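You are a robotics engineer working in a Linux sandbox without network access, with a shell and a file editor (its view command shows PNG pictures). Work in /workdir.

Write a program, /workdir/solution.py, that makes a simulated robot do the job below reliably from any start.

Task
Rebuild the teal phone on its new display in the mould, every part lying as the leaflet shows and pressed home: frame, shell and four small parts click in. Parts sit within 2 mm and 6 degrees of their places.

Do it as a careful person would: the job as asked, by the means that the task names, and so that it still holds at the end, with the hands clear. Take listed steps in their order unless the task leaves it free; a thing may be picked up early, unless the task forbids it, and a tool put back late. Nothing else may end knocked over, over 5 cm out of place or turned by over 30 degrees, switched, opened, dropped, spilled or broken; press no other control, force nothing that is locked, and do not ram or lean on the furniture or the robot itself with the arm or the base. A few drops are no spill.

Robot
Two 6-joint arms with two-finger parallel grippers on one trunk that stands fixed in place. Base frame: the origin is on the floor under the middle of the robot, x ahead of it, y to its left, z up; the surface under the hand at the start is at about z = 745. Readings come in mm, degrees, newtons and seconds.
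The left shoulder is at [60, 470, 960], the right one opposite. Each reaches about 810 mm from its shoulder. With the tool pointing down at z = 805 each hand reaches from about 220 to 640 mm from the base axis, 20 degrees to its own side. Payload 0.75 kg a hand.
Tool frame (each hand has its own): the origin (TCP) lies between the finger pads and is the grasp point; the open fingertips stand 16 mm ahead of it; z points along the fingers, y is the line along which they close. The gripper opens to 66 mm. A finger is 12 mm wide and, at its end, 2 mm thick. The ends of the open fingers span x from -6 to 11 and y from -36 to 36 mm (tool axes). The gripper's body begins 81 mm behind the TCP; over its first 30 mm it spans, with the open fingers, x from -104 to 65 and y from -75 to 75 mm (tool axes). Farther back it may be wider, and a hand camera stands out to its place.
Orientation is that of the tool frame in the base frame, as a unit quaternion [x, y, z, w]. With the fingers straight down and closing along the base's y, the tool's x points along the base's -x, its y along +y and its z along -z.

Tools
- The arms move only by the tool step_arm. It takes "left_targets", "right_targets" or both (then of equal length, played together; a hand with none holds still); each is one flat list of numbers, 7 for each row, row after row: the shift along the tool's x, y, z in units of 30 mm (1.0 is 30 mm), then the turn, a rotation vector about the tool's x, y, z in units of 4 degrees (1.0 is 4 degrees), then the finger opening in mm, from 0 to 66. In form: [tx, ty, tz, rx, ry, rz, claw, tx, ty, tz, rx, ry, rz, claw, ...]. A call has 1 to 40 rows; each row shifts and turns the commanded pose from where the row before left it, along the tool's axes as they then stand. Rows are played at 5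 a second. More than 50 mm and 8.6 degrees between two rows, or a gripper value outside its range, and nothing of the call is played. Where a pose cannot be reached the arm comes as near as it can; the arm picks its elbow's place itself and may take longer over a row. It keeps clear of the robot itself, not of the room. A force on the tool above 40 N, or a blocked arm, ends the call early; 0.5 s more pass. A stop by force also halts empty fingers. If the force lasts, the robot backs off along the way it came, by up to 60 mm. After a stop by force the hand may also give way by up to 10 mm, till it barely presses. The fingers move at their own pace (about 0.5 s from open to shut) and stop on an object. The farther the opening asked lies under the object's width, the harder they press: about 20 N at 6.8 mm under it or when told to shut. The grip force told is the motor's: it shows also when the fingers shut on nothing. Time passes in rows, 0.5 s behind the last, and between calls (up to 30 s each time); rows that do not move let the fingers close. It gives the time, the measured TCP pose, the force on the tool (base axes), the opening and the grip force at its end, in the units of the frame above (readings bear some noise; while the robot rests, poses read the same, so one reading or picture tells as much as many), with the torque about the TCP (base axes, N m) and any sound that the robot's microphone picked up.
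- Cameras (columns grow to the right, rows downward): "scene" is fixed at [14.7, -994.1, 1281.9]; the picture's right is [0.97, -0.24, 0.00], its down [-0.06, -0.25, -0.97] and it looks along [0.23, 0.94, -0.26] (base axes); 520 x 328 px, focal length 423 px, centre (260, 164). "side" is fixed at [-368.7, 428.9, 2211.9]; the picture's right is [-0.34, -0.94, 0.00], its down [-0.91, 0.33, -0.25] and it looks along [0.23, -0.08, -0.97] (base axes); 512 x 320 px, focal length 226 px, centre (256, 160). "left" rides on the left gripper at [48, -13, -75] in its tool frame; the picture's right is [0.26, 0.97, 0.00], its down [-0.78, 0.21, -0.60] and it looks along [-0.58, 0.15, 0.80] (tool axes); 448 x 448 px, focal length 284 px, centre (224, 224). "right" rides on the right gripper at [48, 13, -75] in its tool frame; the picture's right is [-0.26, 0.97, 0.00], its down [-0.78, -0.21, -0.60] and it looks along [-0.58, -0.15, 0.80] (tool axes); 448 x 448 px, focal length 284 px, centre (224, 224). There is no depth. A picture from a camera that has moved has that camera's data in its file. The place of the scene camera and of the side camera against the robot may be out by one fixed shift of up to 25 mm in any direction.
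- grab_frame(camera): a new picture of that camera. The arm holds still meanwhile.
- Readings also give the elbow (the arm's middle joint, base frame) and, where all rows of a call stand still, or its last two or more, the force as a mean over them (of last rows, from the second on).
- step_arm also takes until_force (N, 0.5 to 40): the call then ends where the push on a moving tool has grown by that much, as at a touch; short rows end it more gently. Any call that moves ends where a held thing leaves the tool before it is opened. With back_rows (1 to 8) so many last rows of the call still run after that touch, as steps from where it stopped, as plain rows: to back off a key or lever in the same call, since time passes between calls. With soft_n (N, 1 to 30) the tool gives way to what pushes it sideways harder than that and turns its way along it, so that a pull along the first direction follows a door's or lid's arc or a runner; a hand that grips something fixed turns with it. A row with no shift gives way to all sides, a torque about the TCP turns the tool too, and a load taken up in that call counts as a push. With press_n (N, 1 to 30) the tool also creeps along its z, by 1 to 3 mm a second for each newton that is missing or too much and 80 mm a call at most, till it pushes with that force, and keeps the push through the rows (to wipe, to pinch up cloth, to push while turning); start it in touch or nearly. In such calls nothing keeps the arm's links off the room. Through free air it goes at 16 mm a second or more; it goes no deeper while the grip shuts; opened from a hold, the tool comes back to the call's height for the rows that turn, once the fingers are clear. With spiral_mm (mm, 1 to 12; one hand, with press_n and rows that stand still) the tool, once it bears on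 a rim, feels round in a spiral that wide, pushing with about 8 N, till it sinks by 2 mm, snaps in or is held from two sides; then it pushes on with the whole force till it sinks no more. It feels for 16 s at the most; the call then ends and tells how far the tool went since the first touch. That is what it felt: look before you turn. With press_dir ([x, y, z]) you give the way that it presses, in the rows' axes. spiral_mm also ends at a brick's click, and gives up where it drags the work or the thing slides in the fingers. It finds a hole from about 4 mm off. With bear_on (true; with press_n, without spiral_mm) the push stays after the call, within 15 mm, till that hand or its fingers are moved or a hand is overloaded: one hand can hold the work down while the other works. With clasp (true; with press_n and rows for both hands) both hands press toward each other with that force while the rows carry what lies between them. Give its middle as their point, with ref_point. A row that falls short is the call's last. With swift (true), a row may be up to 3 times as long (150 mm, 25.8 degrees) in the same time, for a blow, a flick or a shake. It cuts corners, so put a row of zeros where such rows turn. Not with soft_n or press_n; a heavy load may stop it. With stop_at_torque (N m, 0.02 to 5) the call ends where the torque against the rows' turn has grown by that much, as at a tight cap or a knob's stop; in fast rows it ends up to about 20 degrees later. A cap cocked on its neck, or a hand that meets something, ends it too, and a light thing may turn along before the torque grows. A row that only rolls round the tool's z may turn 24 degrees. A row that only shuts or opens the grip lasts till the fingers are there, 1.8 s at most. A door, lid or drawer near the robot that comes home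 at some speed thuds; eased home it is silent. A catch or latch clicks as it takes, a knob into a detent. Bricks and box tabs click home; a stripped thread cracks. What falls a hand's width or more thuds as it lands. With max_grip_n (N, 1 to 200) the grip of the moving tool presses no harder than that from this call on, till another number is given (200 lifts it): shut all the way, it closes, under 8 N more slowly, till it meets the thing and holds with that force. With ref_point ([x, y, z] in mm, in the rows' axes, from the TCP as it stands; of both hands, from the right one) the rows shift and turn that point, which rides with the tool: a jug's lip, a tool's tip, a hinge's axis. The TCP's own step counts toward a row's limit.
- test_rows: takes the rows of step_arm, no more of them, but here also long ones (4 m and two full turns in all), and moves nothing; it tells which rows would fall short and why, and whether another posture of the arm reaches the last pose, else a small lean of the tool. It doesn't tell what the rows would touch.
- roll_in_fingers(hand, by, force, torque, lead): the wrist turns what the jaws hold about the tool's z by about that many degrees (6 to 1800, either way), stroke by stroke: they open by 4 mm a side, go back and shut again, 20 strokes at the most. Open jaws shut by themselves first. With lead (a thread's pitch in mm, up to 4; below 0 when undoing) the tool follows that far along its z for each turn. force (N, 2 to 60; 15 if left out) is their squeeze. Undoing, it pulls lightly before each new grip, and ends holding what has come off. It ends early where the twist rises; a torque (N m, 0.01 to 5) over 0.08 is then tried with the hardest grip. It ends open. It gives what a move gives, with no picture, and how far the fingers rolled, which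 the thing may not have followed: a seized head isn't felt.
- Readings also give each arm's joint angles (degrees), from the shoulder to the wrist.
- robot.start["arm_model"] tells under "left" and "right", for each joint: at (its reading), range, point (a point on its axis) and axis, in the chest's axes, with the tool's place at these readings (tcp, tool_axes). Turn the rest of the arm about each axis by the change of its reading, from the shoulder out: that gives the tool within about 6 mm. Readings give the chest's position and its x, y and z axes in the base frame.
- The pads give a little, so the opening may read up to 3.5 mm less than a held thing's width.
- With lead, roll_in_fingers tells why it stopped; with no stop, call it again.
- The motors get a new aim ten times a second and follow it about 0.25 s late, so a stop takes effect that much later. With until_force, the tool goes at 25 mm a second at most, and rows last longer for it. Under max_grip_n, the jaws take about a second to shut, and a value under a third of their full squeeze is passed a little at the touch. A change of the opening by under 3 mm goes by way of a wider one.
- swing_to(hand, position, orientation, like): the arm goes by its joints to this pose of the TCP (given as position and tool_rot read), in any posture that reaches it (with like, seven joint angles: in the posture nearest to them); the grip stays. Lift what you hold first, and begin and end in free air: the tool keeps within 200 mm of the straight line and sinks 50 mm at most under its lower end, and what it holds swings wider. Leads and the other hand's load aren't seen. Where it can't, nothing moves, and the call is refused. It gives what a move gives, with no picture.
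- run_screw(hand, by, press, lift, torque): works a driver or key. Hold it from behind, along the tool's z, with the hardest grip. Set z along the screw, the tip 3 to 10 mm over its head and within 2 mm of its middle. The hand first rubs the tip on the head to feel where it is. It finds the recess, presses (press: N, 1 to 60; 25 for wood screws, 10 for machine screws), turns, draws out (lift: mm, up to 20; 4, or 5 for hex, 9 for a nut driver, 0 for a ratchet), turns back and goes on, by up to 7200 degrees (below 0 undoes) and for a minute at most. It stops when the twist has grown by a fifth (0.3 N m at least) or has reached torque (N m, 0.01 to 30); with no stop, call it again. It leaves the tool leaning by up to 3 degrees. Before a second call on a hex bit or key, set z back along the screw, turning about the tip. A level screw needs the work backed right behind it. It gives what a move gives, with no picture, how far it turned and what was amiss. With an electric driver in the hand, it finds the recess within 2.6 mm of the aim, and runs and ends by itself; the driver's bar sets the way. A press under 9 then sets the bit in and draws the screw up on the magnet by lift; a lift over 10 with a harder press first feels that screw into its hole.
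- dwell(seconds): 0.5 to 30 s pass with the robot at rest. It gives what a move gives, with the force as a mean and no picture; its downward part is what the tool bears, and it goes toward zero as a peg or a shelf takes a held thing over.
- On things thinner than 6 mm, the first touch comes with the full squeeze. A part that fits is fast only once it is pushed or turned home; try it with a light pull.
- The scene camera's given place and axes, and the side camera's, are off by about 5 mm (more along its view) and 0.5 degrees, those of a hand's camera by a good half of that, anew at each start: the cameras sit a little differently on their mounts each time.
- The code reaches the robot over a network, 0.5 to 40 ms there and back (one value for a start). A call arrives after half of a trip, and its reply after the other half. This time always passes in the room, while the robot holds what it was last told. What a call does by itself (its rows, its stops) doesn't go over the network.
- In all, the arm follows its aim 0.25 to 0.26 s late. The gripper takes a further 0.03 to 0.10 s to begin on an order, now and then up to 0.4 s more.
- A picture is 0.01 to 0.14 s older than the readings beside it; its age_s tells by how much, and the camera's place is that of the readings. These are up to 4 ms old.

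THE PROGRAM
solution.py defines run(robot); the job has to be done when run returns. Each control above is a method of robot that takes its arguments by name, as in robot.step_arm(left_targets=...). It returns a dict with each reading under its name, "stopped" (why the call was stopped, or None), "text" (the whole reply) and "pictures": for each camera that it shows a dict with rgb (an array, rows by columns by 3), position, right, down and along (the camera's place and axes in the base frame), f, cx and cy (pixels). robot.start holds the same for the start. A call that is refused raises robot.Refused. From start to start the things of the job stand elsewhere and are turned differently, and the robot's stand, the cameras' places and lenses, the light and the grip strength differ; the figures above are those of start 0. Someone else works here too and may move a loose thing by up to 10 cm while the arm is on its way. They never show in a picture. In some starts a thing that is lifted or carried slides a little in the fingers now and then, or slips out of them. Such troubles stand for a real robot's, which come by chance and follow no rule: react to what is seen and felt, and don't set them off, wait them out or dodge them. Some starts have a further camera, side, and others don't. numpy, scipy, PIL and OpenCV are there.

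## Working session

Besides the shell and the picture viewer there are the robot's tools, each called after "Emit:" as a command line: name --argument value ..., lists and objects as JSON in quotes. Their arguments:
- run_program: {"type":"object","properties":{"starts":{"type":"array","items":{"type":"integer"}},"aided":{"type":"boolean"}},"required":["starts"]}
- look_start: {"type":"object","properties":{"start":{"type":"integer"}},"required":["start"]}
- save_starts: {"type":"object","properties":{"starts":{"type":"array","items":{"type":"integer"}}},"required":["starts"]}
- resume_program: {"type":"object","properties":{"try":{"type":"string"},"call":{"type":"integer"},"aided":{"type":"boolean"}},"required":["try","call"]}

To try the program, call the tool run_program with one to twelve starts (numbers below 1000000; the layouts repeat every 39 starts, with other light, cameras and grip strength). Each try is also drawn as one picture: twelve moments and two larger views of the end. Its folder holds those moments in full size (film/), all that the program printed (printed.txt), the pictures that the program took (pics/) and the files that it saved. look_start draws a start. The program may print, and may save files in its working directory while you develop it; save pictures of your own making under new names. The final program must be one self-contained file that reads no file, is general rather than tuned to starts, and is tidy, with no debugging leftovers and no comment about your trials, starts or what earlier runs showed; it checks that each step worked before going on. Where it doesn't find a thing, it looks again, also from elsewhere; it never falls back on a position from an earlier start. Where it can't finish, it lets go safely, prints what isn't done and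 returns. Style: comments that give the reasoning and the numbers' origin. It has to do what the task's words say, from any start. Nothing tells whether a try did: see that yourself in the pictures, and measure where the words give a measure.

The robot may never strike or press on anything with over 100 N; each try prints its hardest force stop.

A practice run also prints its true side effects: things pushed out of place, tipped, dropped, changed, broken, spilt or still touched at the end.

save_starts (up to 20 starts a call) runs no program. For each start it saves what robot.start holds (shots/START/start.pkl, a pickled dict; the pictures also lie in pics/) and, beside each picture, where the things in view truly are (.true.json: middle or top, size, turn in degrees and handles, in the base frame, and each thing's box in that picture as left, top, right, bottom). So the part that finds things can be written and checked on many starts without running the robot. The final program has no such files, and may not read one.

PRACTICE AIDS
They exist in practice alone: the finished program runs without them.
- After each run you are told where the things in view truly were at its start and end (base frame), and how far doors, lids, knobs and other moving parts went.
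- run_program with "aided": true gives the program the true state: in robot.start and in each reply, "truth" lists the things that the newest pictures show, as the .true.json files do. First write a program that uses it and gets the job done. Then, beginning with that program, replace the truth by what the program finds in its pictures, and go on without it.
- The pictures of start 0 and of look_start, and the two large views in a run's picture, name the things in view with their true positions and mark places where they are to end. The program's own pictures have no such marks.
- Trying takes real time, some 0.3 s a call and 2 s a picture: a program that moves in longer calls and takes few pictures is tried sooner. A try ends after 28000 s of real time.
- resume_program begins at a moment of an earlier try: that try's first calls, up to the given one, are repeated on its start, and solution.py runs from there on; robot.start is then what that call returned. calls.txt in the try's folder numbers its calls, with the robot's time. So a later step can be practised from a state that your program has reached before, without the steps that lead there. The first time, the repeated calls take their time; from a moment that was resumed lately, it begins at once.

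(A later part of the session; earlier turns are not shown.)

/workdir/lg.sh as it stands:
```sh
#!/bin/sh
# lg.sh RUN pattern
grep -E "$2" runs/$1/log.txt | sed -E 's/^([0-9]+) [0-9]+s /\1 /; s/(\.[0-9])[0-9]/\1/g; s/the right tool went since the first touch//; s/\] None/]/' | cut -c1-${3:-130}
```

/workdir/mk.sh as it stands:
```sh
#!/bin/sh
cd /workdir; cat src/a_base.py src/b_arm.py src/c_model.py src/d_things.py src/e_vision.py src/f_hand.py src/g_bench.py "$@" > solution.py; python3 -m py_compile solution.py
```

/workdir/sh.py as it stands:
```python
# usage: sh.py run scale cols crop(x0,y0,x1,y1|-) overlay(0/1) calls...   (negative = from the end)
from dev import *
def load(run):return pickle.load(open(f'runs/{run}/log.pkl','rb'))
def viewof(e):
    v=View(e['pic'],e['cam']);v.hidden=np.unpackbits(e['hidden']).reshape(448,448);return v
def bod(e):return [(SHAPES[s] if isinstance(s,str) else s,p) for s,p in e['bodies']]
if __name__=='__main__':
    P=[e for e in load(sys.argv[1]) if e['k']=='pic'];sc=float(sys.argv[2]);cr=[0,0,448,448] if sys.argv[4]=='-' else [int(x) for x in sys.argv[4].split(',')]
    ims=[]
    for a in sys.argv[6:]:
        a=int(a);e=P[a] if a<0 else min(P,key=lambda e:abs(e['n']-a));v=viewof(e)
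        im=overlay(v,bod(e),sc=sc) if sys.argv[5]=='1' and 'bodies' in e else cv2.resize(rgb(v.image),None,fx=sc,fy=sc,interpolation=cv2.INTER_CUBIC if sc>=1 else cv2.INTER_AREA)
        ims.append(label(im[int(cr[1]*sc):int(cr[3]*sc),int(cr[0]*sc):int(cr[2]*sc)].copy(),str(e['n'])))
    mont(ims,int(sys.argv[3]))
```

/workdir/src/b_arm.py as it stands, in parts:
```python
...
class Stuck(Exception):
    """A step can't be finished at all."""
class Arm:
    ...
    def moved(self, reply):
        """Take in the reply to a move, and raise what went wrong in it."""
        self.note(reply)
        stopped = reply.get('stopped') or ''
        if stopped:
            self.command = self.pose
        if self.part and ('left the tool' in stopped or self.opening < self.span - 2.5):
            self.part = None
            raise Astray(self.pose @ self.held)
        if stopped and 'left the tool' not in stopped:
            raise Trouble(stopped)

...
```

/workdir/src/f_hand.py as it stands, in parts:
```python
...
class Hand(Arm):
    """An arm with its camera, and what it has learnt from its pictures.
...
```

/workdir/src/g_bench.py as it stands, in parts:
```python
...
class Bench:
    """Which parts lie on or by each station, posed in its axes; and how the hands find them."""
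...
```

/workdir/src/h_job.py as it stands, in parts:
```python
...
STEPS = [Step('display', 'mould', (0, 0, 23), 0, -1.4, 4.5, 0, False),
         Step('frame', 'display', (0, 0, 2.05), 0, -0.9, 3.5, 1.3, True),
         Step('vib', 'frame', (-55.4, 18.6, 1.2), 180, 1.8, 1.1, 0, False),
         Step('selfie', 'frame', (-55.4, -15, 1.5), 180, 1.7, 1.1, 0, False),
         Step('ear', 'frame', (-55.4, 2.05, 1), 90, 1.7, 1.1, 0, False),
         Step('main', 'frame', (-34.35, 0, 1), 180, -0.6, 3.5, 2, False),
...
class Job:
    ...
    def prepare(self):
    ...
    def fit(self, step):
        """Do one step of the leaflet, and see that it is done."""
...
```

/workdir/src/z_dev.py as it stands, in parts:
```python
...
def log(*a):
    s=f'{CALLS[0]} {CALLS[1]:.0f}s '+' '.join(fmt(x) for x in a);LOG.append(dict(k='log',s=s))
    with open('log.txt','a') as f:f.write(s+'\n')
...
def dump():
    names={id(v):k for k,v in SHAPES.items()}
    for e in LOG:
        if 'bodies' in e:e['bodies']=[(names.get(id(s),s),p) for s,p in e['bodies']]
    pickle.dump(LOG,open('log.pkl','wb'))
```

Emit:
run_program --starts '[0,2,12,26,29,31,40,42,43,44]' --aided true

```text
start 0: the program ran to its end; ended at 497 s after 435 calls; force stops 0; side effects: none; picture: runs/028_start0/film.png
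truly, at the start (base frame, mm): small display middle [418.0, 302.0, 759.0], turned -89.0 degrees; earpiece middle [405.0, -158.0, 760.0], turned -66.0 degrees; selfie camera middle [424.0, -200.0, 760.0], turned -66.0 degrees; vibration motor middle [387.0, -116.0, 760.0], turned -66.0 degrees; main board middle [511.0, -67.0, 759.0], turned -66.0 degrees; charging board middle [534.0, -118.0, 760.0], turned -66.0 degrees; headphone jack middle [445.0, -247.0, 760.0], turned -66.0 degrees; slim battery middle [564.0, -185.0, 760.0], turned -66.0 degrees; mid frame middle [508.0, 303.0, 760.0], turned -89.0 degrees; main camera middle [438.0, -93.0, 760.0], turned -66.0 degrees; shield lid middle [459.0, -141.0, 759.0], turned -66.0 degrees; loudspeaker middle [481.0, -190.0, 760.0], turned -66.0 degrees; teal phone shell middle [598.0, 305.0, 762.0], turned -89.0 degrees; camera glass middle [502.0, -237.0, 759.0], turned -66.0 degrees; module rest middle [490.0, -155.0, 751.0], turned -66.0 degrees; panel rest middle [508.0, 303.0, 751.0], turned -89.0 degrees
truly, at the end (base frame, mm): small display middle [290.0, -38.0, 768.0], turned -88.0 degrees; earpiece middle [290.0, 18.0, 773.0], turned -86.0 degrees; selfie camera middle [273.0, 17.0, 773.0], turned -88.0 degrees; vibration motor middle [306.0, 18.0, 772.0], turned 14.0 degrees; main board middle [480.0, -183.0, 759.0], turned -81.0 degrees; charging board middle [489.0, -238.0, 760.0], turned -81.0 degrees; slim battery middle [501.0, -311.0, 760.0], turned -81.0 degrees; mid frame middle [290.0, -38.0, 771.0], turned -88.0 degrees; main camera middle [402.0, -190.0, 760.0], turned -81.0 degrees; shield lid middle [410.0, -241.0, 759.0], turned -81.0 degrees; loudspeaker middle [419.0, -294.0,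 760.0], turned -81.0 degrees; teal phone shell middle [598.0, 305.0, 762.0], turned -89.0 degrees; display mould middle [290.0, -38.0, 758.0], turned -88.0 degrees; panel rest middle [508.0, 303.0, 751.0], turned -89.0 degrees; module rest middle [436.0, -263.0, 751.0], turned -81.0 degrees

start 2: the program ran to its end; ended at 724 s after 564 calls; force stops 0; side effects: none; picture: runs/028_start2/film.png
truly, at the start (base frame, mm): small display middle [404.0, 367.0, 759.0], turned -100.0 degrees; earpiece middle [425.0, -142.0, 760.0], turned -83.0 degrees; selfie camera middle [431.0, -187.0, 760.0], turned -83.0 degrees; vibration motor middle [420.0, -96.0, 760.0], turned -83.0 degrees; main board middle [554.0, -86.0, 759.0], turned -83.0 degrees; charging board middle [560.0, -141.0, 760.0], turned -83.0 degrees; headphone jack middle [437.0, -239.0, 760.0], turned -83.0 degrees; slim battery middle [569.0, -215.0, 760.0], turned -83.0 degrees; mid frame middle [493.0, 351.0, 760.0], turned -100.0 degrees; main camera middle [475.0, -89.0, 760.0], turned -83.0 degrees; shield lid middle [482.0, -141.0, 759.0], turned -83.0 degrees; loudspeaker middle [488.0, -194.0, 760.0], turned -83.0 degrees; teal phone shell middle [581.0, 334.0, 762.0], turned -100.0 degrees; module rest middle [507.0, -164.0, 751.0], turned -83.0 degrees; display mould middle [510.0, 105.0, 758.0], turned -90.0 degrees; panel rest middle [493.0, 351.0, 751.0], turned -100.0 degrees
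truly, at the end (base frame, mm): small display middle [272.0, -49.0, 771.0], turned -88.0 degrees; main board middle [271.0, -14.0, 774.0], turned -89.0 degrees; charging board middle [274.0, -95.0, 780.0], turned -94.0 degrees; slim battery middle [507.0, -324.0, 760.0], turned -88.0 degrees; mid frame middle [272.0, -49.0, 774.0], turned -88.0 degrees; shield lid middle [262.0, -11.0, 774.0], turned -89.0 degrees; loudspeaker middle [428.0, -297.0, 760.0], turned -88.0 degrees; teal phone shell middle [581.0, 334.0, 762.0], turned -100.0 degrees; camera glass middle [430.0, -349.0, 759.0], turned -88.0 degrees; module rest middle [449.0, -269.0, 751.0], turned -88.0 degrees; panel rest middle [493.0, 351.0, 751.0], turned -100.0 degrees; display mould middle [271.0, -48.0, 758.0], turned -89.0 degrees

start 12: the program ran to its end; ended at 167 s after 117 calls; force stops 0; side effects: none; picture: runs/028_start12/film.png
truly, at the start (base frame, mm): small display middle [391.0, 335.0, 759.0], turned -68.0 degrees; main board middle [612.0, -63.0, 759.0], turned -88.0 degrees; slim battery middle [616.0, -193.0, 760.0], turned -88.0 degrees; mid frame middle [475.0, 368.0, 760.0], turned -68.0 degrees; teal phone shell middle [559.0, 401.0, 762.0], turned -68.0 degrees; panel rest middle [475.0, 368.0, 751.0], turned -68.0 degrees; display mould middle [510.0, 105.0, 758.0], turned -90.0 degrees; red phone middle [650.0, -675.0, 785.0], turned -90.0 degrees; yellow phone middle [650.0, -765.0, 785.0], turned -90.0 degrees
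truly, at the end (base frame, mm): small display middle [367.0, 60.0, 754.0], turned -64.0 degrees; earpiece middle [366.0, -251.0, 760.0], turned -89.0 degrees; selfie camera middle [367.0, -297.0, 760.0], turned -89.0 degrees; vibration motor middle [366.0, -205.0, 760.0], turned -89.0 degrees; main board middle [500.0, -209.0, 759.0], turned -89.0 degrees; charging board middle [501.0, -265.0, 760.0], turned -89.0 degrees; headphone jack middle [368.0, -349.0, 760.0], turned -89.0 degrees; slim battery middle [502.0, -339.0, 760.0], turned -89.0 degrees; mid frame middle [475.0, 368.0, 760.0], turned -68.0 degrees; main camera middle [422.0, -204.0, 760.0], turned -89.0 degrees; shield lid middle [423.0, -256.0, 759.0], turned -89.0 degrees; loudspeaker middle [424.0, -310.0, 760.0], turned -89.0 degrees; teal phone shell middle [559.0, 401.0, 762.0], turned -68.0 degrees; camera glass middle [425.0, -362.0, 759.0], turned -89.0 degrees; display mould middle [301.0, -33.0, 758.0], turned -87.0 degrees; module rest middle [445.0, -282.0, 751.0], turned -89.0 degrees

start 26: the program ran to its end; ended at 350 s after 272 calls; force stops 0; side effects: none; picture: runs/028_start26/film.png
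truly, at the start (base frame, mm): small display middle [418.0, 362.0, 759.0], turned -67.0 degrees; earpiece middle [415.0, -91.0, 760.0], turned -68.0 degrees; selfie camera middle [432.0, -134.0, 760.0], turned -68.0 degrees; vibration motor middle [398.0, -49.0, 760.0], turned -68.0 degrees; main board middle [524.0, -4.0, 759.0], turned -68.0 degrees; charging board middle [545.0, -56.0, 760.0], turned -68.0 degrees; slim battery middle [573.0, -124.0, 760.0], turned -68.0 degrees; mid frame middle [500.0, 397.0, 760.0], turned -67.0 degrees; main camera middle [450.0, -28.0, 760.0], turned -68.0 degrees; shield lid middle [469.0, -76.0, 759.0], turned -68.0 degrees; loudspeaker middle [490.0, -126.0, 760.0], turned -68.0 degrees; teal phone shell middle [583.0, 433.0, 762.0], turned -67.0 degrees; camera glass middle [509.0, -174.0, 759.0], turned -68.0 degrees; panel rest middle [500.0, 397.0, 751.0], turned -67.0 degrees; module rest middle [499.0, -92.0, 751.0], turned -68.0 degrees; display mould middle [610.0, 155.0, 758.0], turned -90.0 degrees
truly, at the end (base frame, mm): small display middle [295.0, -44.0, 768.0], turned -85.0 degrees; selfie camera middle [289.0, 0.0, 774.0], turned -79.0 degrees; vibration motor middle [308.0, 13.0, 772.0], turned -85.0 degrees; main board middle [479.0, -186.0, 759.0], turned -80.0 degrees; slim battery middle [501.0, -314.0, 760.0], turned -80.0 degrees; mid frame middle [295.0, -44.0, 771.0], turned -85.0 degrees; shield lid middle [410.0, -245.0, 759.0], turned -80.0 degrees; teal phone shell middle [583.0, 433.0, 762.0], turned -67.0 degrees; display mould middle [295.0, -44.0, 758.0], turned -85.0 degrees; panel rest middle [500.0, 397.0, 751.0], turned -67.0 degrees; module rest middle [436.0, -266.0, 751.0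], turned -80.0 degrees

start 29: the program ran to its end; ended at 267 s after 189 calls; force stops 0; side effects: none; picture: runs/028_start29/film.png
truly, at the start (base frame, mm): small display middle [343.0, 434.0, 759.0], turned -106.0 degrees; earpiece middle [393.0, -98.0, 760.0], turned -76.0 degrees; selfie camera middle [405.0, -143.0, 760.0], turned -76.0 degrees; vibration motor middle [382.0, -54.0, 760.0], turned -76.0 degrees; main board middle [513.0, -26.0, 759.0], turned -76.0 degrees; charging board middle [527.0, -80.0, 760.0], turned -76.0 degrees; headphone jack middle [418.0, -193.0, 760.0], turned -76.0 degrees; slim battery middle [545.0, -152.0, 760.0], turned -76.0 degrees; mid frame middle [429.0, 409.0, 760.0], turned -106.0 degrees; main camera middle [436.0, -40.0, 760.0], turned -76.0 degrees; shield lid middle [449.0, -90.0, 759.0], turned -76.0 degrees; loudspeaker middle [462.0, -142.0, 760.0], turned -76.0 degrees; teal phone shell middle [516.0, 384.0, 762.0], turned -106.0 degrees; module rest middle [477.0, -110.0, 751.0], turned -76.0 degrees; display mould middle [510.0, 155.0, 758.0], turned -90.0 degrees; panel rest middle [429.0, 409.0, 751.0], turned -106.0 degrees
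truly, at the end (base frame, mm): small display middle [269.0, -49.0, 768.0], turned -88.0 degrees; earpiece middle [354.0, -239.0, 760.0], turned -82.0 degrees; selfie camera middle [361.0, -284.0, 760.0], turned -82.0 degrees; vibration motor middle [348.0, -193.0, 760.0], turned -82.0 degrees; main board middle [481.0, -180.0, 759.0], turned -82.0 degrees; charging board middle [489.0, -235.0, 760.0], turned -82.0 degrees; headphone jack middle [368.0, -336.0, 760.0], turned -82.0 degrees; slim battery middle [500.0, -309.0, 760.0], turned -82.0 degrees; mid frame middle [326.0, 5.0, 762.0], turned -85.0 degrees; main camera middle [403.0, -185.0, 760.0], turned -82.0 degrees; shield lid middle [411.0, -237.0, 759.0], turned -82.0 degrees; loudspeaker middle [418.0, -290.0, 760.0], turned -82.0 degrees; teal phone shell middle [516.0, 384.0, 762.0], turned -106.0 degrees; camera glass middle [425.0, -342.0, 759.0], turned -82.0 degrees; display mould middle [270.0, -48.0, 758.0], turned -88.0 degrees; module rest middle [436.0, -259.0, 751.0], turned -82.0 degrees

start 31: the program ran to its end; ended at 162 s after 113 calls; force stops 0; side effects: none; picture: runs/028_start31/film.png
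truly, at the start (base frame, mm): small display middle [468.0, 397.0, 759.0], turned -115.0 degrees; main board middle [620.0, -91.0, 759.0], turned -109.0 degrees; slim battery middle [578.0, -214.0, 760.0], turned -109.0 degrees; mid frame middle [549.0, 359.0, 760.0], turned -115.0 degrees; teal phone shell middle [631.0, 321.0, 762.0], turned -115.0 degrees; red phone middle [650.0, -675.0, 785.0], turned -90.0 degrees; yellow phone middle [650.0, -765.0, 785.0], turned -90.0 degrees; display mould middle [510.0, 105.0, 758.0], turned -90.0 degrees
truly, at the end (base frame, mm): small display middle [346.0, 90.0, 755.0], turned -93.0 degrees; earpiece middle [371.0, -245.0, 760.0], turned -90.0 degrees; selfie camera middle [371.0, -291.0, 760.0], turned -90.0 degrees; vibration motor middle [371.0, -199.0, 760.0], turned -90.0 degrees; main board middle [505.0, -206.0, 759.0], turned -90.0 degrees; charging board middle [505.0, -262.0, 760.0], turned -90.0 degrees; headphone jack middle [370.0, -344.0, 760.0], turned -90.0 degrees; slim battery middle [504.0, -336.0, 760.0], turned -90.0 degrees; mid frame middle [549.0, 359.0, 760.0], turned -115.0 degrees; main camera middle [427.0, -199.0, 760.0], turned -90.0 degrees; shield lid middle [427.0, -251.0, 759.0], turned -90.0 degrees; loudspeaker middle [426.0, -306.0, 760.0], turned -90.0 degrees; teal phone shell middle [631.0, 321.0, 762.0], turned -115.0 degrees; camera glass middle [426.0, -358.0, 759.0], turned -90.0 degrees; display mould middle [295.0, -31.0, 758.0], turned -87.0 degrees; module rest middle [448.0, -278.0, 751.0], turned -90.0 degrees

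start 40: the program ran to its end; ended at 545 s after 423 calls; force stops 0; side effects: none; picture: runs/028_start40/film.png
truly, at the start (base frame, mm): small display middle [445.0, 420.0, 759.0], turned -94.0 degrees; earpiece middle [452.0, -79.0, 760.0], turned -66.0 degrees; main board middle [558.0, 11.0, 759.0], turned -66.0 degrees; charging board middle [581.0, -40.0, 760.0], turned -66.0 degrees; headphone jack middle [491.0, -169.0, 760.0], turned -66.0 degrees; slim battery middle [611.0, -107.0, 760.0], turned -66.0 degrees; mid frame middle [535.0, 414.0, 760.0], turned -94.0 degrees; main camera middle [484.0, -15.0, 760.0], turned -66.0 degrees; shield lid middle [505.0, -62.0, 759.0], turned -66.0 degrees; loudspeaker middle [527.0, -112.0, 760.0], turned -66.0 degrees; teal phone shell middle [625.0, 408.0, 762.0], turned -94.0 degrees; camera glass middle [548.0, -159.0, 759.0], turned -66.0 degrees; panel rest middle [535.0, 414.0, 751.0], turned -94.0 degrees; display mould middle [560.0, 205.0, 758.0], turned -90.0 degrees; module rest middle [536.0, -77.0, 751.0], turned -66.0 degrees
truly, at the end (base frame, mm): small display middle [298.0, -32.0, 768.0], turned -88.0 degrees; earpiece middle [298.0, 24.0, 772.0], turned -87.0 degrees; selfie camera middle [281.0, 23.0, 773.0], turned -88.0 degrees; vibration motor middle [314.0, 24.0, 772.0], turned -73.0 degrees; main board middle [297.0, 3.0, 772.0], turned -89.0 degrees; slim battery middle [491.0, -324.0, 760.0], turned -86.0 degrees; mid frame middle [298.0, -32.0, 771.0], turned -88.0 degrees; shield lid middle [408.0, -245.0, 759.0], turned -86.0 degrees; loudspeaker middle [411.0, -299.0, 760.0], turned -86.0 degrees; teal phone shell middle [625.0, 408.0, 762.0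], turned -94.0 degrees; display mould middle [298.0, -32.0, 758.0], turned -88.0 degrees; panel rest middle [535.0, 414.0, 751.0], turned -94.0 degrees; module rest middle [431.0, -270.0, 751.0], turned -86.0 degrees

start 42: the program ran to its end; ended at 523 s after 405 calls; force stops 0; side effects: none; picture: runs/028_start42/film.png
truly, at the start (base frame, mm): small display middle [402.0, 362.0, 759.0], turned -109.0 degrees; earpiece middle [458.0, -105.0, 760.0], turned -95.0 degrees; main board middle [595.0, -78.0, 759.0], turned -95.0 degrees; charging board middle [590.0, -133.0, 760.0], turned -95.0 degrees; headphone jack middle [448.0, -202.0, 760.0], turned -95.0 degrees; slim battery middle [583.0, -207.0, 760.0], turned -95.0 degrees; mid frame middle [487.0, 333.0, 760.0], turned -109.0 degrees; main camera middle [518.0, -64.0, 760.0], turned -95.0 degrees; shield lid middle [513.0, -116.0, 759.0], turned -95.0 degrees; loudspeaker middle [508.0, -170.0, 760.0], turned -95.0 degrees; teal phone shell middle [572.0, 303.0, 762.0], turned -109.0 degrees; camera glass middle [503.0, -222.0, 759.0], turned -95.0 degrees; display mould middle [510.0, 105.0, 758.0], turned -90.0 degrees; panel rest middle [487.0, 333.0, 751.0], turned -109.0 degrees; module rest middle [532.0, -144.0, 751.0], turned -95.0 degrees
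truly, at the end (base frame, mm): small display middle [280.0, -42.0, 768.0], turned -88.0 degrees; earpiece middle [281.0, 13.0, 772.0], turned -89.0 degrees; selfie camera middle [263.0, 13.0, 773.0], turned -89.0 degrees; vibration motor middle [297.0, 13.0, 772.0], turned -107.0 degrees; main board middle [348.0, -23.0, 755.0], turned -97.0 degrees; charging board middle [501.0, -251.0, 760.0], turned -89.0 degrees; headphone jack middle [368.0, -335.0, 760.0], turned -89.0 degrees; slim battery middle [502.0, -325.0, 760.0], turned -89.0 degrees; mid frame middle [280.0, -42.0, 771.0], turned -88.0 degrees; main camera middle [423.0, -190.0, 760.0], turned -89.0 degrees; shield lid middle [423.0, -242.0, 759.0], turned -89.0 degrees; loudspeaker middle [424.0, -296.0, 760.0], turned -89.0 degrees; teal phone shell middle [572.0, 303.0, 762.0], turned -109.0 degrees; display mould middle [280.0, -42.0, 758.0], turned -89.0 degrees; panel rest middle [487.0, 333.0, 751.0], turned -109.0 degrees; module rest middle [446.0, -268.0, 751.0], turned -89.0 degrees

start 43: the program ran to its end; ended at 1043 s after 957 calls; force stops 0; side effects: ph display is still touched; ph frame is still touched; ph back is still touched; picture: runs/028_start43/film.png
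truly, at the start (base frame, mm): small display middle [439.0, 293.0, 759.0], turned -81.0 degrees; earpiece middle [417.0, -122.0, 760.0], turned -82.0 degrees; selfie camera middle [423.0, -168.0, 760.0], turned -82.0 degrees; vibration motor middle [410.0, -77.0, 760.0], turned -82.0 degrees; main board middle [544.0, -64.0, 759.0], turned -82.0 degrees; charging board middle [551.0, -120.0, 760.0], turned -82.0 degrees; slim battery middle [562.0, -193.0, 760.0], turned -82.0 degrees; mid frame middle [528.0, 307.0, 760.0], turned -81.0 degrees; main camera middle [466.0, -69.0, 760.0], turned -82.0 degrees; shield lid middle [473.0, -121.0, 759.0], turned -82.0 degrees; loudspeaker middle [480.0, -174.0, 760.0], turned -82.0 degrees; teal phone shell middle [617.0, 321.0, 762.0], turned -81.0 degrees; camera glass middle [488.0, -225.0, 759.0], turned -82.0 degrees; panel rest middle [528.0, 307.0, 751.0], turned -81.0 degrees; module rest middle [498.0, -143.0, 751.0], turned -82.0 degrees; display mould middle [510.0, 105.0, 758.0], turned -90.0 degrees
truly, at the end (base frame, mm): small display middle [220.0, 31.0, 957.0], turned -67.0 degrees; earpiece middle [200.0, 82.0, 965.0], turned -67.0 degrees; vibration motor middle [215.0, 89.0, 965.0], turned -69.0 degrees; main board middle [206.0, 63.0, 963.0], turned -66.0 degrees; mid frame middle [220.0, 31.0, 961.0], turned -67.0 degrees; shield lid middle [197.0, 62.0, 964.0], turned -67.0 degrees; teal phone shell middle [227.0, 14.0, 964.0], turned -67.0 degrees; camera glass middle [429.0, -356.0, 759.0], turned -87.0 degrees; display mould middle [280.0, -43.0, 758.0], turned -88.0 degrees; module rest middle [447.0, -275.0, 751.0], turned -87.0 degrees; red phone middle [650.0, -675.0, 785.0], turned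 -90.0 degrees

start 44: the program ran to its end; ended at 726 s after 527 calls; force stops 0; side effects: none; picture: runs/028_start44/film.png
truly, at the start (base frame, mm): small display middle [347.0, 314.0, 759.0], turned -91.0 degrees; earpiece middle [359.0, -123.0, 760.0], turned -85.0 degrees; selfie camera middle [364.0, -169.0, 760.0], turned -85.0 degrees; vibration motor middle [355.0, -77.0, 760.0], turned -85.0 degrees; main board middle [489.0, -71.0, 759.0], turned -85.0 degrees; charging board middle [494.0, -127.0, 760.0], turned -85.0 degrees; headphone jack middle [369.0, -221.0, 760.0], turned -85.0 degrees; slim battery middle [501.0, -200.0, 760.0], turned -85.0 degrees; mid frame middle [437.0, 312.0, 760.0], turned -91.0 degrees; main camera middle [411.0, -72.0, 760.0], turned -85.0 degrees; shield lid middle [416.0, -124.0, 759.0], turned -85.0 degrees; loudspeaker middle [421.0, -178.0, 760.0], turned -85.0 degrees; teal phone shell middle [527.0, 310.0, 762.0], turned -91.0 degrees; camera glass middle [426.0, -230.0, 759.0], turned -85.0 degrees; panel rest middle [437.0, 312.0, 751.0], turned -91.0 degrees; display mould middle [510.0, 105.0, 758.0], turned -90.0 degrees
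truly, at the end (base frame, mm): small display middle [286.0, -36.0, 768.0], turned -88.0 degrees; main board middle [285.0, -2.0, 772.0], turned -88.0 degrees; charging board middle [294.0, -85.0, 775.0], turned -101.0 degrees; slim battery middle [497.0, -316.0, 760.0], turned -83.0 degrees; mid frame middle [286.0, -36.0, 771.0], turned -88.0 degrees; main camera middle [299.0, 4.0, 773.0], turned -88.0 degrees; shield lid middle [276.0, 1.0, 772.0], turned -89.0 degrees; loudspeaker middle [416.0, -296.0, 760.0], turned -83.0 degrees; teal phone shell middle [527.0, 310.0, 762.0], turned -91.0 degrees; display mould middle [286.0, -36.0, 758.0], turned -88.0 degrees; panel rest middle [437.0, 312.0, 751.0], turned -91.0 degrees; module rest middle [434.0, -265.0, 751.0], turned -83.0 degrees
```

```bash
cd /workdir; for s in 12 31 29 26 42 40; do echo == $s; ./lg.sh 028_start$s "TROUBLE|STUCK|AGAIN|STRAY|SLID|close|guess" 110 | awk '{c[$2]++; if($2!="guess" || c[$2]<4) print}' | head -n 16; done
```

```text
== 12
90 TROUBLE display Astray [326.5 33.4 803.3]
93 guess display 0.5 [248.5 -16.6 753.0] -82.5
95 close display 0.4 [-42.6 -26.4 8.8] 180.0
95 guess display 0.4 [246.5 -14.6 753.0] -82.5
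95 guess display 0.4 [246.5 -14.6 753.0] -82.5
99 close display 0.4 [-27.0 24.1 8.8] 0.0
103 close display 0.4 [-88.8 71.9 9.1] 22.5
111 close display 0.5 [11.1 -100.2 7.8] 180.0
113 close display 0.4 [12.9 -104.2 7.7] 180.0
117 STUCK Stuck('the display was not found')
== 31
88 TROUBLE display Astray [353.9 78.8 804.1]
91 guess display 0.7 [335.9 74.8 753.0] -90.0
93 close display 0.5 [-114.2 59.3 9.0] -7.5
95 close display 0.3 [-118.2 59.3 9.0] -7.5
95 guess display 0.6 [335.9 74.8 753.0] -90.0
95 guess display 0.5 [335.9 76.8 753.0] -90.0
101 close display 0.2 [-46.3 -1.8 8.8] -127.5
105 close display 0.2 [-82.3 -59.6 9.9] -82.5
113 STUCK Stuck('the display was not found')
== 29
91 TROUBLE display Astray [284.5 -20.6 797.9]
94 guess display 0.6 [288.5 -8.5 753.0] -82.5
96 close display 0.4 [-47.6 12.0 10.1] 7.5
98 close display 0.4 [-57.6 24.0 10.1] 0.0
98 STRAY display mould [-43.6 17.4 28.3] [1.7 3.5 -0.0] 5.6 floor 22.0 T [285.0, -5.0, 772.0] yaw -82.0 tilt 4
156 TROUBLE frame Astray [293.3 -12.3 804.3]
159 guess frame 0.5 [297.3 -100.3 753.0] -90.0
159 guess frame 0.5 [265.3 105.7 753.0] -82.5
161 close frame 0.3 [-168.4 25.6 10.5] 15.0
163 close frame 0.7 [-51.5 55.8 10.5] 7.5
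165 close frame 0.5 [-51.5 61.8 10.5] 7.5
169 close frame 0.5 [-62.7 -4.7 10.6] -90.0
171 close frame 0.5 [-64.6 -16.6 10.6] -90.0
173 close frame 0.5 [-37.4 22.3 10.7] -90.0
175 close frame 0.3 [-37.0 16.5 10.7] -82.5
185 close frame 0.3 [-181.3 -36.5 11.0] -97.5
== 26
235 TROUBLE selfie Astray [289.7 11.1 808.8]
238 guess selfie 0.7 [289.1 7.4 753.0] 67.5
240 close selfie 0.7 [-40.7 5.0 10.6] 45.0
242 close selfie 0.7 [-49.8 -6.5 10.6] 30.0
242 guess selfie 0.7 [289.1 7.4 753.0] 67.5
242 guess selfie 0.6 [289.1 7.4 753.0] 67.5
248 close selfie 0.7 [-38.9 4.3 10.6] 45.0
250 close selfie 0.7 [-49.0 -6.5 10.6] 30.0
254 close selfie 0.6 [-58.0 -23.3 10.7] 82.5
256 close selfie 0.5 [-56.8 -31.6 10.8] 0.0
260 close selfie 0.7 [-40.2 5.0 10.8] 45.0
262 close selfie 0.8 [-49.8 -4.6 10.8] 22.5
268 close selfie 0.6 [-84.6 -79.6 9.0] 7.5
270 close selfie 0.4 [-74.2 -73.7 8.9] 45.0
272 STUCK Stuck('the selfie camera was not found')
== 42
129 TROUBLE frame Astray [290.0 -44.3 812.2]
132 guess frame 0.6 [308.0 -46.3 753.0] -90.0
134 close frame 0.5 [9.4 12.7 10.5] 0.0
136 close frame 0.6 [-0.5 24.7 10.5] 0.0
136 STRAY frame mould [0.1 17.0 27.9] [4.8 0.1 -0.0] 1.4 floor 24.3 T [297.0, -42.0, 773.0] yaw -87.0 tilt 4 [
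200 SLID vib
238 SLID selfie
283 SLID ear
302 AGAIN ear
360 TROUBLE main Astray [305.8 -12.3 816.0]
363 guess main 0.5 [351.7 -27.2 753.0] -105.0
365 close main 0.4 [-27.3 61.6 9.5] 75.0
367 close main 0.4 [-18.1 67.4 9.6] -15.0
367 guess main 0.4 [351.7 -27.2 753.0] -105.0
371 close main 0.4 [40.3 67.6 9.5] -90.0
375 close main 0.4 [34.4 -65.8 10.6] 90.0
== 40
257 SLID ear
274 AGAIN ear
376 TROUBLE main Astray [300.1 -1.8 775.8]
379 guess main 0.5 [239.4 -60.3 753.0] 0.0
381 close main 0.4 [3.6 -66.3 10.5] 90.0
383 close main 0.4 [10.6 -67.3 10.4] 90.0
383 guess main 0.4 [239.4 -60.3 753.0] 0.0
383 guess main 0.3 [309.3 9.5 753.0] -90.0
387 close main 0.4 [-39.0 23.5 10.4] 82.5
389 close main 0.4 [-39.1 3.6 10.4] -7.5
393 close main 0.5 [55.0 -0.4 10.4] 7.5
395 close main 0.5 [47.1 -9.7 10.4] 7.5
399 close main 0.4 [43.0 -66.2 10.6] 90.0
401 close main 0.4 [55.0 -65.9 10.6] 82.5
405 close main 0.4 [-19.6 67.2 10.7] -90.0
407 close main 0.5 [-29.1 66.4 10.7] -90.0
```

```bash
cd /workdir; for s in 0 2 43 44; do echo == $s; ./lg.sh 028_start$s "TROUBLE|STUCK|AGAIN|STRAY|SLID|INSPECT|heard" 150 | sed -E "s/T \[[^]]*\] yaw [-0-9.]*//; s/TEXT //" | head -n 48; done
```

```text
== 0
114 INSPECT display 0.8 [-0.0 -0.2 0.1 0.1 0.1 -0.0] 0.3 0.4  tilt 0 [767.0, 769.0]
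143 ['heard: snap']
153 INSPECT frame 0.8 [0.0 0.5 -0.3 0.3 -0.1 0.1] 0.6 -0.0  tilt 0 [769.0, 774.0]
175 SLID vib
195 INSPECT vib 0.9 [-0.3 0.0 -0.9 -1.0 3.3 -0.0] 0.3 -0.6  tilt 0 [770.0, 774.0]
235 INSPECT selfie 0.5 [0.6 -0.2 -1.1 1.4 -7.9 0.0] 0.6 -0.4  tilt 0 [770.0, 775.0]
273 TROUBLE ear Trouble the mould is not where it was
282 INSPECT ear 0.8 [0.4 -1.0 0.8 -4.6 -11.5 0.2] 1.1 2.1  tilt 6 [770.0, 775.0]
282 AGAIN ear
299 TROUBLE ear Astray [287.9 17.9 768.4]
306 STRAY ear mould [-57.4 2.5 26.9] [-0.6 20.4 0.1] 2.5 floor 25.9  tilt 14 [770.0, 775.0]
308 TROUBLE ear Trouble the mould is not where it was
315 TROUBLE ear Trouble the mould is not where it was
322 TROUBLE ear Trouble the mould is not where it was
329 TROUBLE ear Trouble the mould is not where it was
336 TROUBLE ear Trouble the mould is not where it was
343 TROUBLE ear Trouble the mould is not where it was
350 TROUBLE ear Trouble the mould is not where it was
357 TROUBLE ear Trouble the mould is not where it was
364 TROUBLE ear Trouble the mould is not where it was
371 TROUBLE ear Trouble the mould is not where it was
378 TROUBLE ear Trouble the mould is not where it was
385 TROUBLE ear Trouble the mould is not where it was
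392 TROUBLE ear Trouble the mould is not where it was
399 TROUBLE ear Trouble the mould is not where it was
406 TROUBLE ear Trouble the mould is not where it was
413 TROUBLE ear Trouble the mould is not where it was
420 TROUBLE ear Trouble the mould is not where it was
427 TROUBLE ear Trouble the mould is not where it was
434 TROUBLE ear Trouble the mould is not where it was
435 STUCK Stuck('the earpiece could not be fitted')
== 2
111 INSPECT display 0.7 [0.2 0.3 0.1 0.6 -0.1 0.0] 0.4 0.6  tilt 0 [767.0, 769.0]
167 INSPECT frame 0.7 [-1.3 -0.7 0.6 -0.0 -0.4 -0.2] 1.4 1.1  tilt 0 [770.0, 775.0]
176 ['heard: snap']
183 INSPECT frame 0.7 [-0.8 -0.5 -0.6 -0.4 -0.3 -0.2] 0.9 -0.0  tilt 0 [769.0, 774.0]
205 TROUBLE vib Astray [362.9 -194.0 759.4]
212 STRAY vib modules [-77.8 -77.9 12.8] [-0.6 0.7 0.0] -0.0 floor 13.0  tilt 0 [758.0, 762.0]
270 INSPECT vib 0.9 [-0.1 0.1 -0.3 0.9 4.0 0.0] 0.1 0.0  tilt 0 [770.0, 774.0]
310 INSPECT selfie 0.5 [-0.0 -0.1 -0.7 0.9 -1.1 1.0] 0.2 -0.6  tilt 0 [770.0, 775.0]
351 INSPECT ear 0.8 [-0.4 -0.4 -0.2 0.2 7.9 0.6] 0.5 0.2  tilt 0 [770.0, 774.0]
389 INSPECT main 0.8 [-0.0 0.4 0.1 -0.4 -0.2 -0.8] 0.6 0.4  tilt 0 [770.0, 773.0]
428 INSPECT shield 0.9 [-0.3 0.0 1.7 0.6 4.0 -1.1] 0.6 2.4  tilt 5 [773.0, 777.0]
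438 ['heard: snap, pop']
441 ['heard: snap']
448 INSPECT shield 1.0 [-0.2 0.2 0.8 0.8 4.7 -0.2] 0.3 1.7  tilt 5 [771.0, 775.0]
477 ['heard: snap']
486 INSPECT cam 0.7 [0.0 0.1 0.9 -0.7 4.7 0.8] 0.4 1.4  tilt 5 [772.0, 777.0]
524 TROUBLE charge Trouble the mould is not where it was
533 TROUBLE charge Astray [271.6 -98.3 770.6]
564 STUCK Stuck('the charging board was not found')
== 43
116 INSPECT display 0.6 [0.3 -0.0 -0.0 0.5 -0.2 0.1] 0.4 0.4  tilt 0 [767.0, 769.0]
146 ['heard: snap']
156 INSPECT frame 0.8 [-0.7 -0.1 -0.8 -0.5 0.1 -0.4] 0.9 -0.4  tilt 0 [769.0, 774.0]
201 INSPECT vib 0.9 [-0.3 0.1 -0.4 -1.5 3.4 -0.0] 0.3 -0.2  tilt 0 [770.0, 774.0]
243 INSPECT selfie 0.5 [0.0 -0.5 -0.7 0.0 -2.1 -2.3] 0.7 -0.6  tilt 0 [770.0, 775.0]
284 INSPECT ear 0.8 [-0.4 0.0 0.1 0.0 11.2 0.1] 0.5 0.7  tilt 0 [770.0, 774.0]
323 INSPECT main 0.9 [-0.2 -0.5 0.2 0.2 -0.9 0.3] 0.6 0.5  tilt 0 [770.0, 773.0]
367 INSPECT shield 0.9 [-0.1 0.4 1.2 -0.1 -0.3 -0.3] 0.4 1.3  tilt 0 [773.0, 775.0]
378 ['heard: snap']
385 INSPECT shield 0.9 [-0.0 0.2 -0.0 -0.1 -0.7 -0.3] 0.3 0.0  tilt 0 [771.0, 774.0]
417 ['heard: snap']
426 INSPECT cam 0.7 [0.3 0.5 -0.1 -0.4 -2.2 -0.2] 0.6 0.1  tilt 0 [771.0, 776.0]
483 INSPECT charge 0.8 [0.1 0.5 0.1 -0.6 0.3 2.1] 0.9 0.3  tilt 0 [770.0, 774.0]
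510 ['heard: snap']
519 INSPECT speaker 0.6 [0.3 0.4 -0.0 0.1 -0.9 -0.0] 0.4 0.1  tilt 0 [770.0, 775.0]
557 INSPECT jack 0.9 [-0.3 1.1 0.4 3.8 0.7 1.3] 1.3 0.7  tilt 0 [770.0, 775.0]
557 AGAIN jack
597 INSPECT jack 0.9 [-0.2 0.0 0.3 -1.4 -0.0 1.4] 0.3 0.4  tilt 0 [770.0, 775.0]
639 INSPECT batt 0.7 [-0.2 0.1 -0.2 -0.5 0.3 0.6] 0.5 0.0  tilt 0 [770.0, 775.0]
681 TROUBLE shell Astray [595.0 332.3 756.9]
688 STRAY shell panels [-10.3 90.0 13.3] [-4.2 -0.7 -0.0] -0.0 floor 13.0  tilt 0 [758.0, 765.0]
692 TROUBLE shell Astray [593.3 342.2 757.1]
699 STRAY shell panels [-6.7 90.1 15.7] [-10.6 -0.2 -0.0] -0.0 floor 13.0  tilt 0 [758.0, 765.0]
703 TROUBLE shell Astray [593.9 338.2 759.5]
714 STRAY shell panels [-18.9 90.2 12.2] [-1.7 -0.6 -0.0] -0.0 floor 13.0  tilt 0 [758.0, 765.0]
780 TROUBLE shell Trouble the mould is not where it was
791 TROUBLE shell Trouble the mould was not found
802 TROUBLE shell Trouble the mould was not found
813 TROUBLE shell Trouble the mould was not found
824 TROUBLE shell Trouble the mould was not found
835 TROUBLE shell Trouble the mould was not found
846 TROUBLE shell Trouble the mould was not found
857 TROUBLE shell Trouble the mould was not found
868 TROUBLE shell Trouble the mould was not found
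879 TROUBLE shell Trouble the mould was not found
890 TROUBLE shell Trouble the mould was not found
901 TROUBLE shell Trouble the mould was not found
912 TROUBLE shell Trouble the mould was not found
923 TROUBLE shell Trouble the mould was not found
934 TROUBLE shell Trouble the mould was not found
945 TROUBLE shell Trouble the mould was not found
956 TROUBLE shell Trouble the mould was not found
957 STUCK Stuck('the shell could not be fitted')
== 44
113 INSPECT display 0.7 [-0.0 0.0 -0.1 0.0 0.0 0.3] 0.4 -0.0  tilt 0 [767.0, 769.0]
152 INSPECT frame 0.8 [-0.5 0.2 0.4 -0.4 0.1 -0.8] 1.1 0.7  tilt 0 [770.0, 775.0]
159 ['heard: snap']
167 INSPECT frame 0.8 [-0.5 -0.0 -0.8 -0.4 0.2 -0.7] 0.8 -0.4  tilt 0 [769.0, 774.0]
212 INSPECT vib 0.9 [0.0 -0.0 -0.2 -0.2 3.6 0.0] 0.3 -0.0  tilt 0 [770.0, 774.0]
252 INSPECT selfie 0.4 [0.3 -0.5 -0.7 0.1 -2.5 -0.1] 0.5 -0.5  tilt 0 [770.0, 775.0]
292 INSPECT ear 0.7 [-0.2 0.1 0.2 0.2 -0.3 -0.1] 0.2 0.3  tilt 0 [770.0, 774.0]
330 INSPECT main 0.8 [0.0 0.3 -0.0 -0.6 -0.1 -0.2] 0.4 0.2  tilt 0 [770.0, 773.0]
372 INSPECT shield 0.9 [-0.2 0.0 1.1 -0.5 0.3 -0.1] 0.2 1.3  tilt 0 [773.0, 775.0]
383 ['heard: snap, pop']
393 INSPECT shield 0.9 [-0.1 -0.1 0.2 -0.8 0.3 -0.4] 0.2 0.4  tilt 0 [771.0, 774.0]
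401 ['heard: snap']
409 INSPECT shield 0.9 [-0.0 -0.1 0.1 -0.7 0.2 -0.5] 0.2 0.3  tilt 0 [771.0, 774.0]
439 ['heard: snap']
449 INSPECT cam 0.7 [0.1 -0.7 -0.3 -4.2 -0.7 1.3] 0.8 0.1  tilt 0 [771.0, 776.0]
488 TROUBLE charge Astray [290.8 -84.4 770.3]
527 STUCK Stuck('the charging board was not found')
```

```bash
cd /workdir; cat > t.py <<'E'
from sh import *
import re
for r in sorted(glob.glob('runs/028_*')):
    L=load(r[5:]);out=[];part=None
    for i,e in enumerate(L):
        if e['k']=='log' and ' at part ' in e['s']:part=e['s'].split()[4]
        if e['k']=='log' and ' gripped ' in e['s']:
            g=e['s'].split()[3:];A=[f for f in L[:i] if f['k']=='arm'][-1]
            res=''
            for f in L[i+1:]:
                if f['k']!='log':continue
                s=f['s']
                if 'left the tool' in s:res+=' SLIP '+s.split()[1]+' '+(re.findall(r'row \d+',s) or [''])[0];break
                if 'TROUBLE' in s:res+=' TROUBLE';break
                if 'SLID' in s:res+=' slid'+[x for x in L[:L.index(f)] if x['k']=='log' and ' measure ' in x['s']][-1]['s'].split('[')[1]
                if 'INSPECT' in s:break
            out.append(f"{part}({g[2]},{A['ff']},{A['t']:.0f}s){res}")
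    print(r[9:],'; '.join(out))
E
sed -i 's/L\[:L.index(f)\]/L[:[id(x) for x in L].index(id(f))]/' t.py; python3 t.py
```

```text
start0 display(-0.96,7.2,95s); frame(-0.24,7.2,136s); vib(-0.06,9.7,181s) slid-1.55 0.01 0.82 -0.01 -0.27 0.00]; selfie(0.29,8.5,220s); ear(0.50,18.3,259s) TROUBLE
start12 display(-0.07,6.0,96s) SLIP 101s row 16
start2 display(0.39,5.9,94s); frame(-1.04,6.7,136s); vib(-1.24,6.4,240s); selfie(0.26,26.0,292s); ear(0.37,7.7,328s); main(-0.32,7.4,366s); shield(-0.36,8.9,405s); cam(-0.14,12.7,467s); charge(0.14,8.5,508s) TROUBLE
start26 display(-0.44,6.9,100s); frame(-0.02,7.4,143s); vib(-0.40,17.6,213s); selfie(0.24,18.1,254s) SLIP 259s row 15
start29 display(-0.28,8.8,102s) SLIP 108s row 22; display(-0.15,4.9,137s); frame(0.32,8.7,177s) SLIP 184s row 21
start31 display(0.47,6.0,96s) SLIP 102s row 17
start40 display(0.64,8.7,96s); frame(-0.08,5.6,139s); vib(0.53,23.2,186s); selfie(-0.36,24.5,228s); ear(-0.42,7.8,268s) slid0.00 -0.44 2.02 12.1 -0.00 0.01]; ear(-1.33,22.4,307s); main(0.86,7.4,359s) SLIP 382s 
start42 display(-0.16,9.1,94s); frame(-0.91,6.6,135s) SLIP 142s row 20; frame(0.55,8.6,171s); vib(0.10,15.7,211s) slid-0.78 -0.02 0.40 0.01 5.80 0.00]; selfie(-0.11,4.9,251s) slid0.14 -0.01 0.13 -0.00 4.24 -0.01]; ear(0.00,12.9,290s) slid-0.01 0.78 0.63 6.22 -0.00 0.01]; ear(0.60,8.1,328s); main(0.34,8.2,365s) SLIP 371s row 14
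start43 display(-0.02,7.0,101s); frame(0.23,5.6,144s); vib(-0.51,20.0,191s); selfie(0.33,21.8,234s); ear(-0.23,12.2,274s); main(0.87,7.1,312s); shield(0.34,7.8,355s); cam(-0.19,12.0,422s); charge(0.10,7.3,464s); speaker(-0.80,6.5,514s); jack(0.39,9.7,556s); jack(0.43,8.9,596s); batt(-0.18,7.5,636s); shell(0.15,6.3,830s) TROUBLE
start44 display(0.15,5.4,93s); frame(-1.17,6.7,134s); vib(-0.50,6.2,199s); selfie(-0.09,5.7,240s); ear(-0.14,18.7,278s); main(-0.31,6.9,314s); shield(-0.37,8.8,356s); cam(0.01,12.6,442s); charge(-0.01,9.0,482s) TROUBLE
```

```bash
cd /workdir; cat > x9.py <<'E'
_f=Hand.fingers
def fingers(self,opening,force=200):
    _f(self,opening,force)
    if force==8:_f(self,opening,200)
Hand.fingers=fingers
def seek(*a):raise Stuck('astray')
Bench.seek=seek
def run(robot):
  try:
    J=Job(robot);J.prepare()
    for step in STEPS[:4]:J.fit(step)
  except (Trouble,Stuck) as e:log('STUCK',repr(e))
  finally:dump()
E
./mk.sh src/h_job.py src/z_dev.py x9.py
```

```text
(no output)
```

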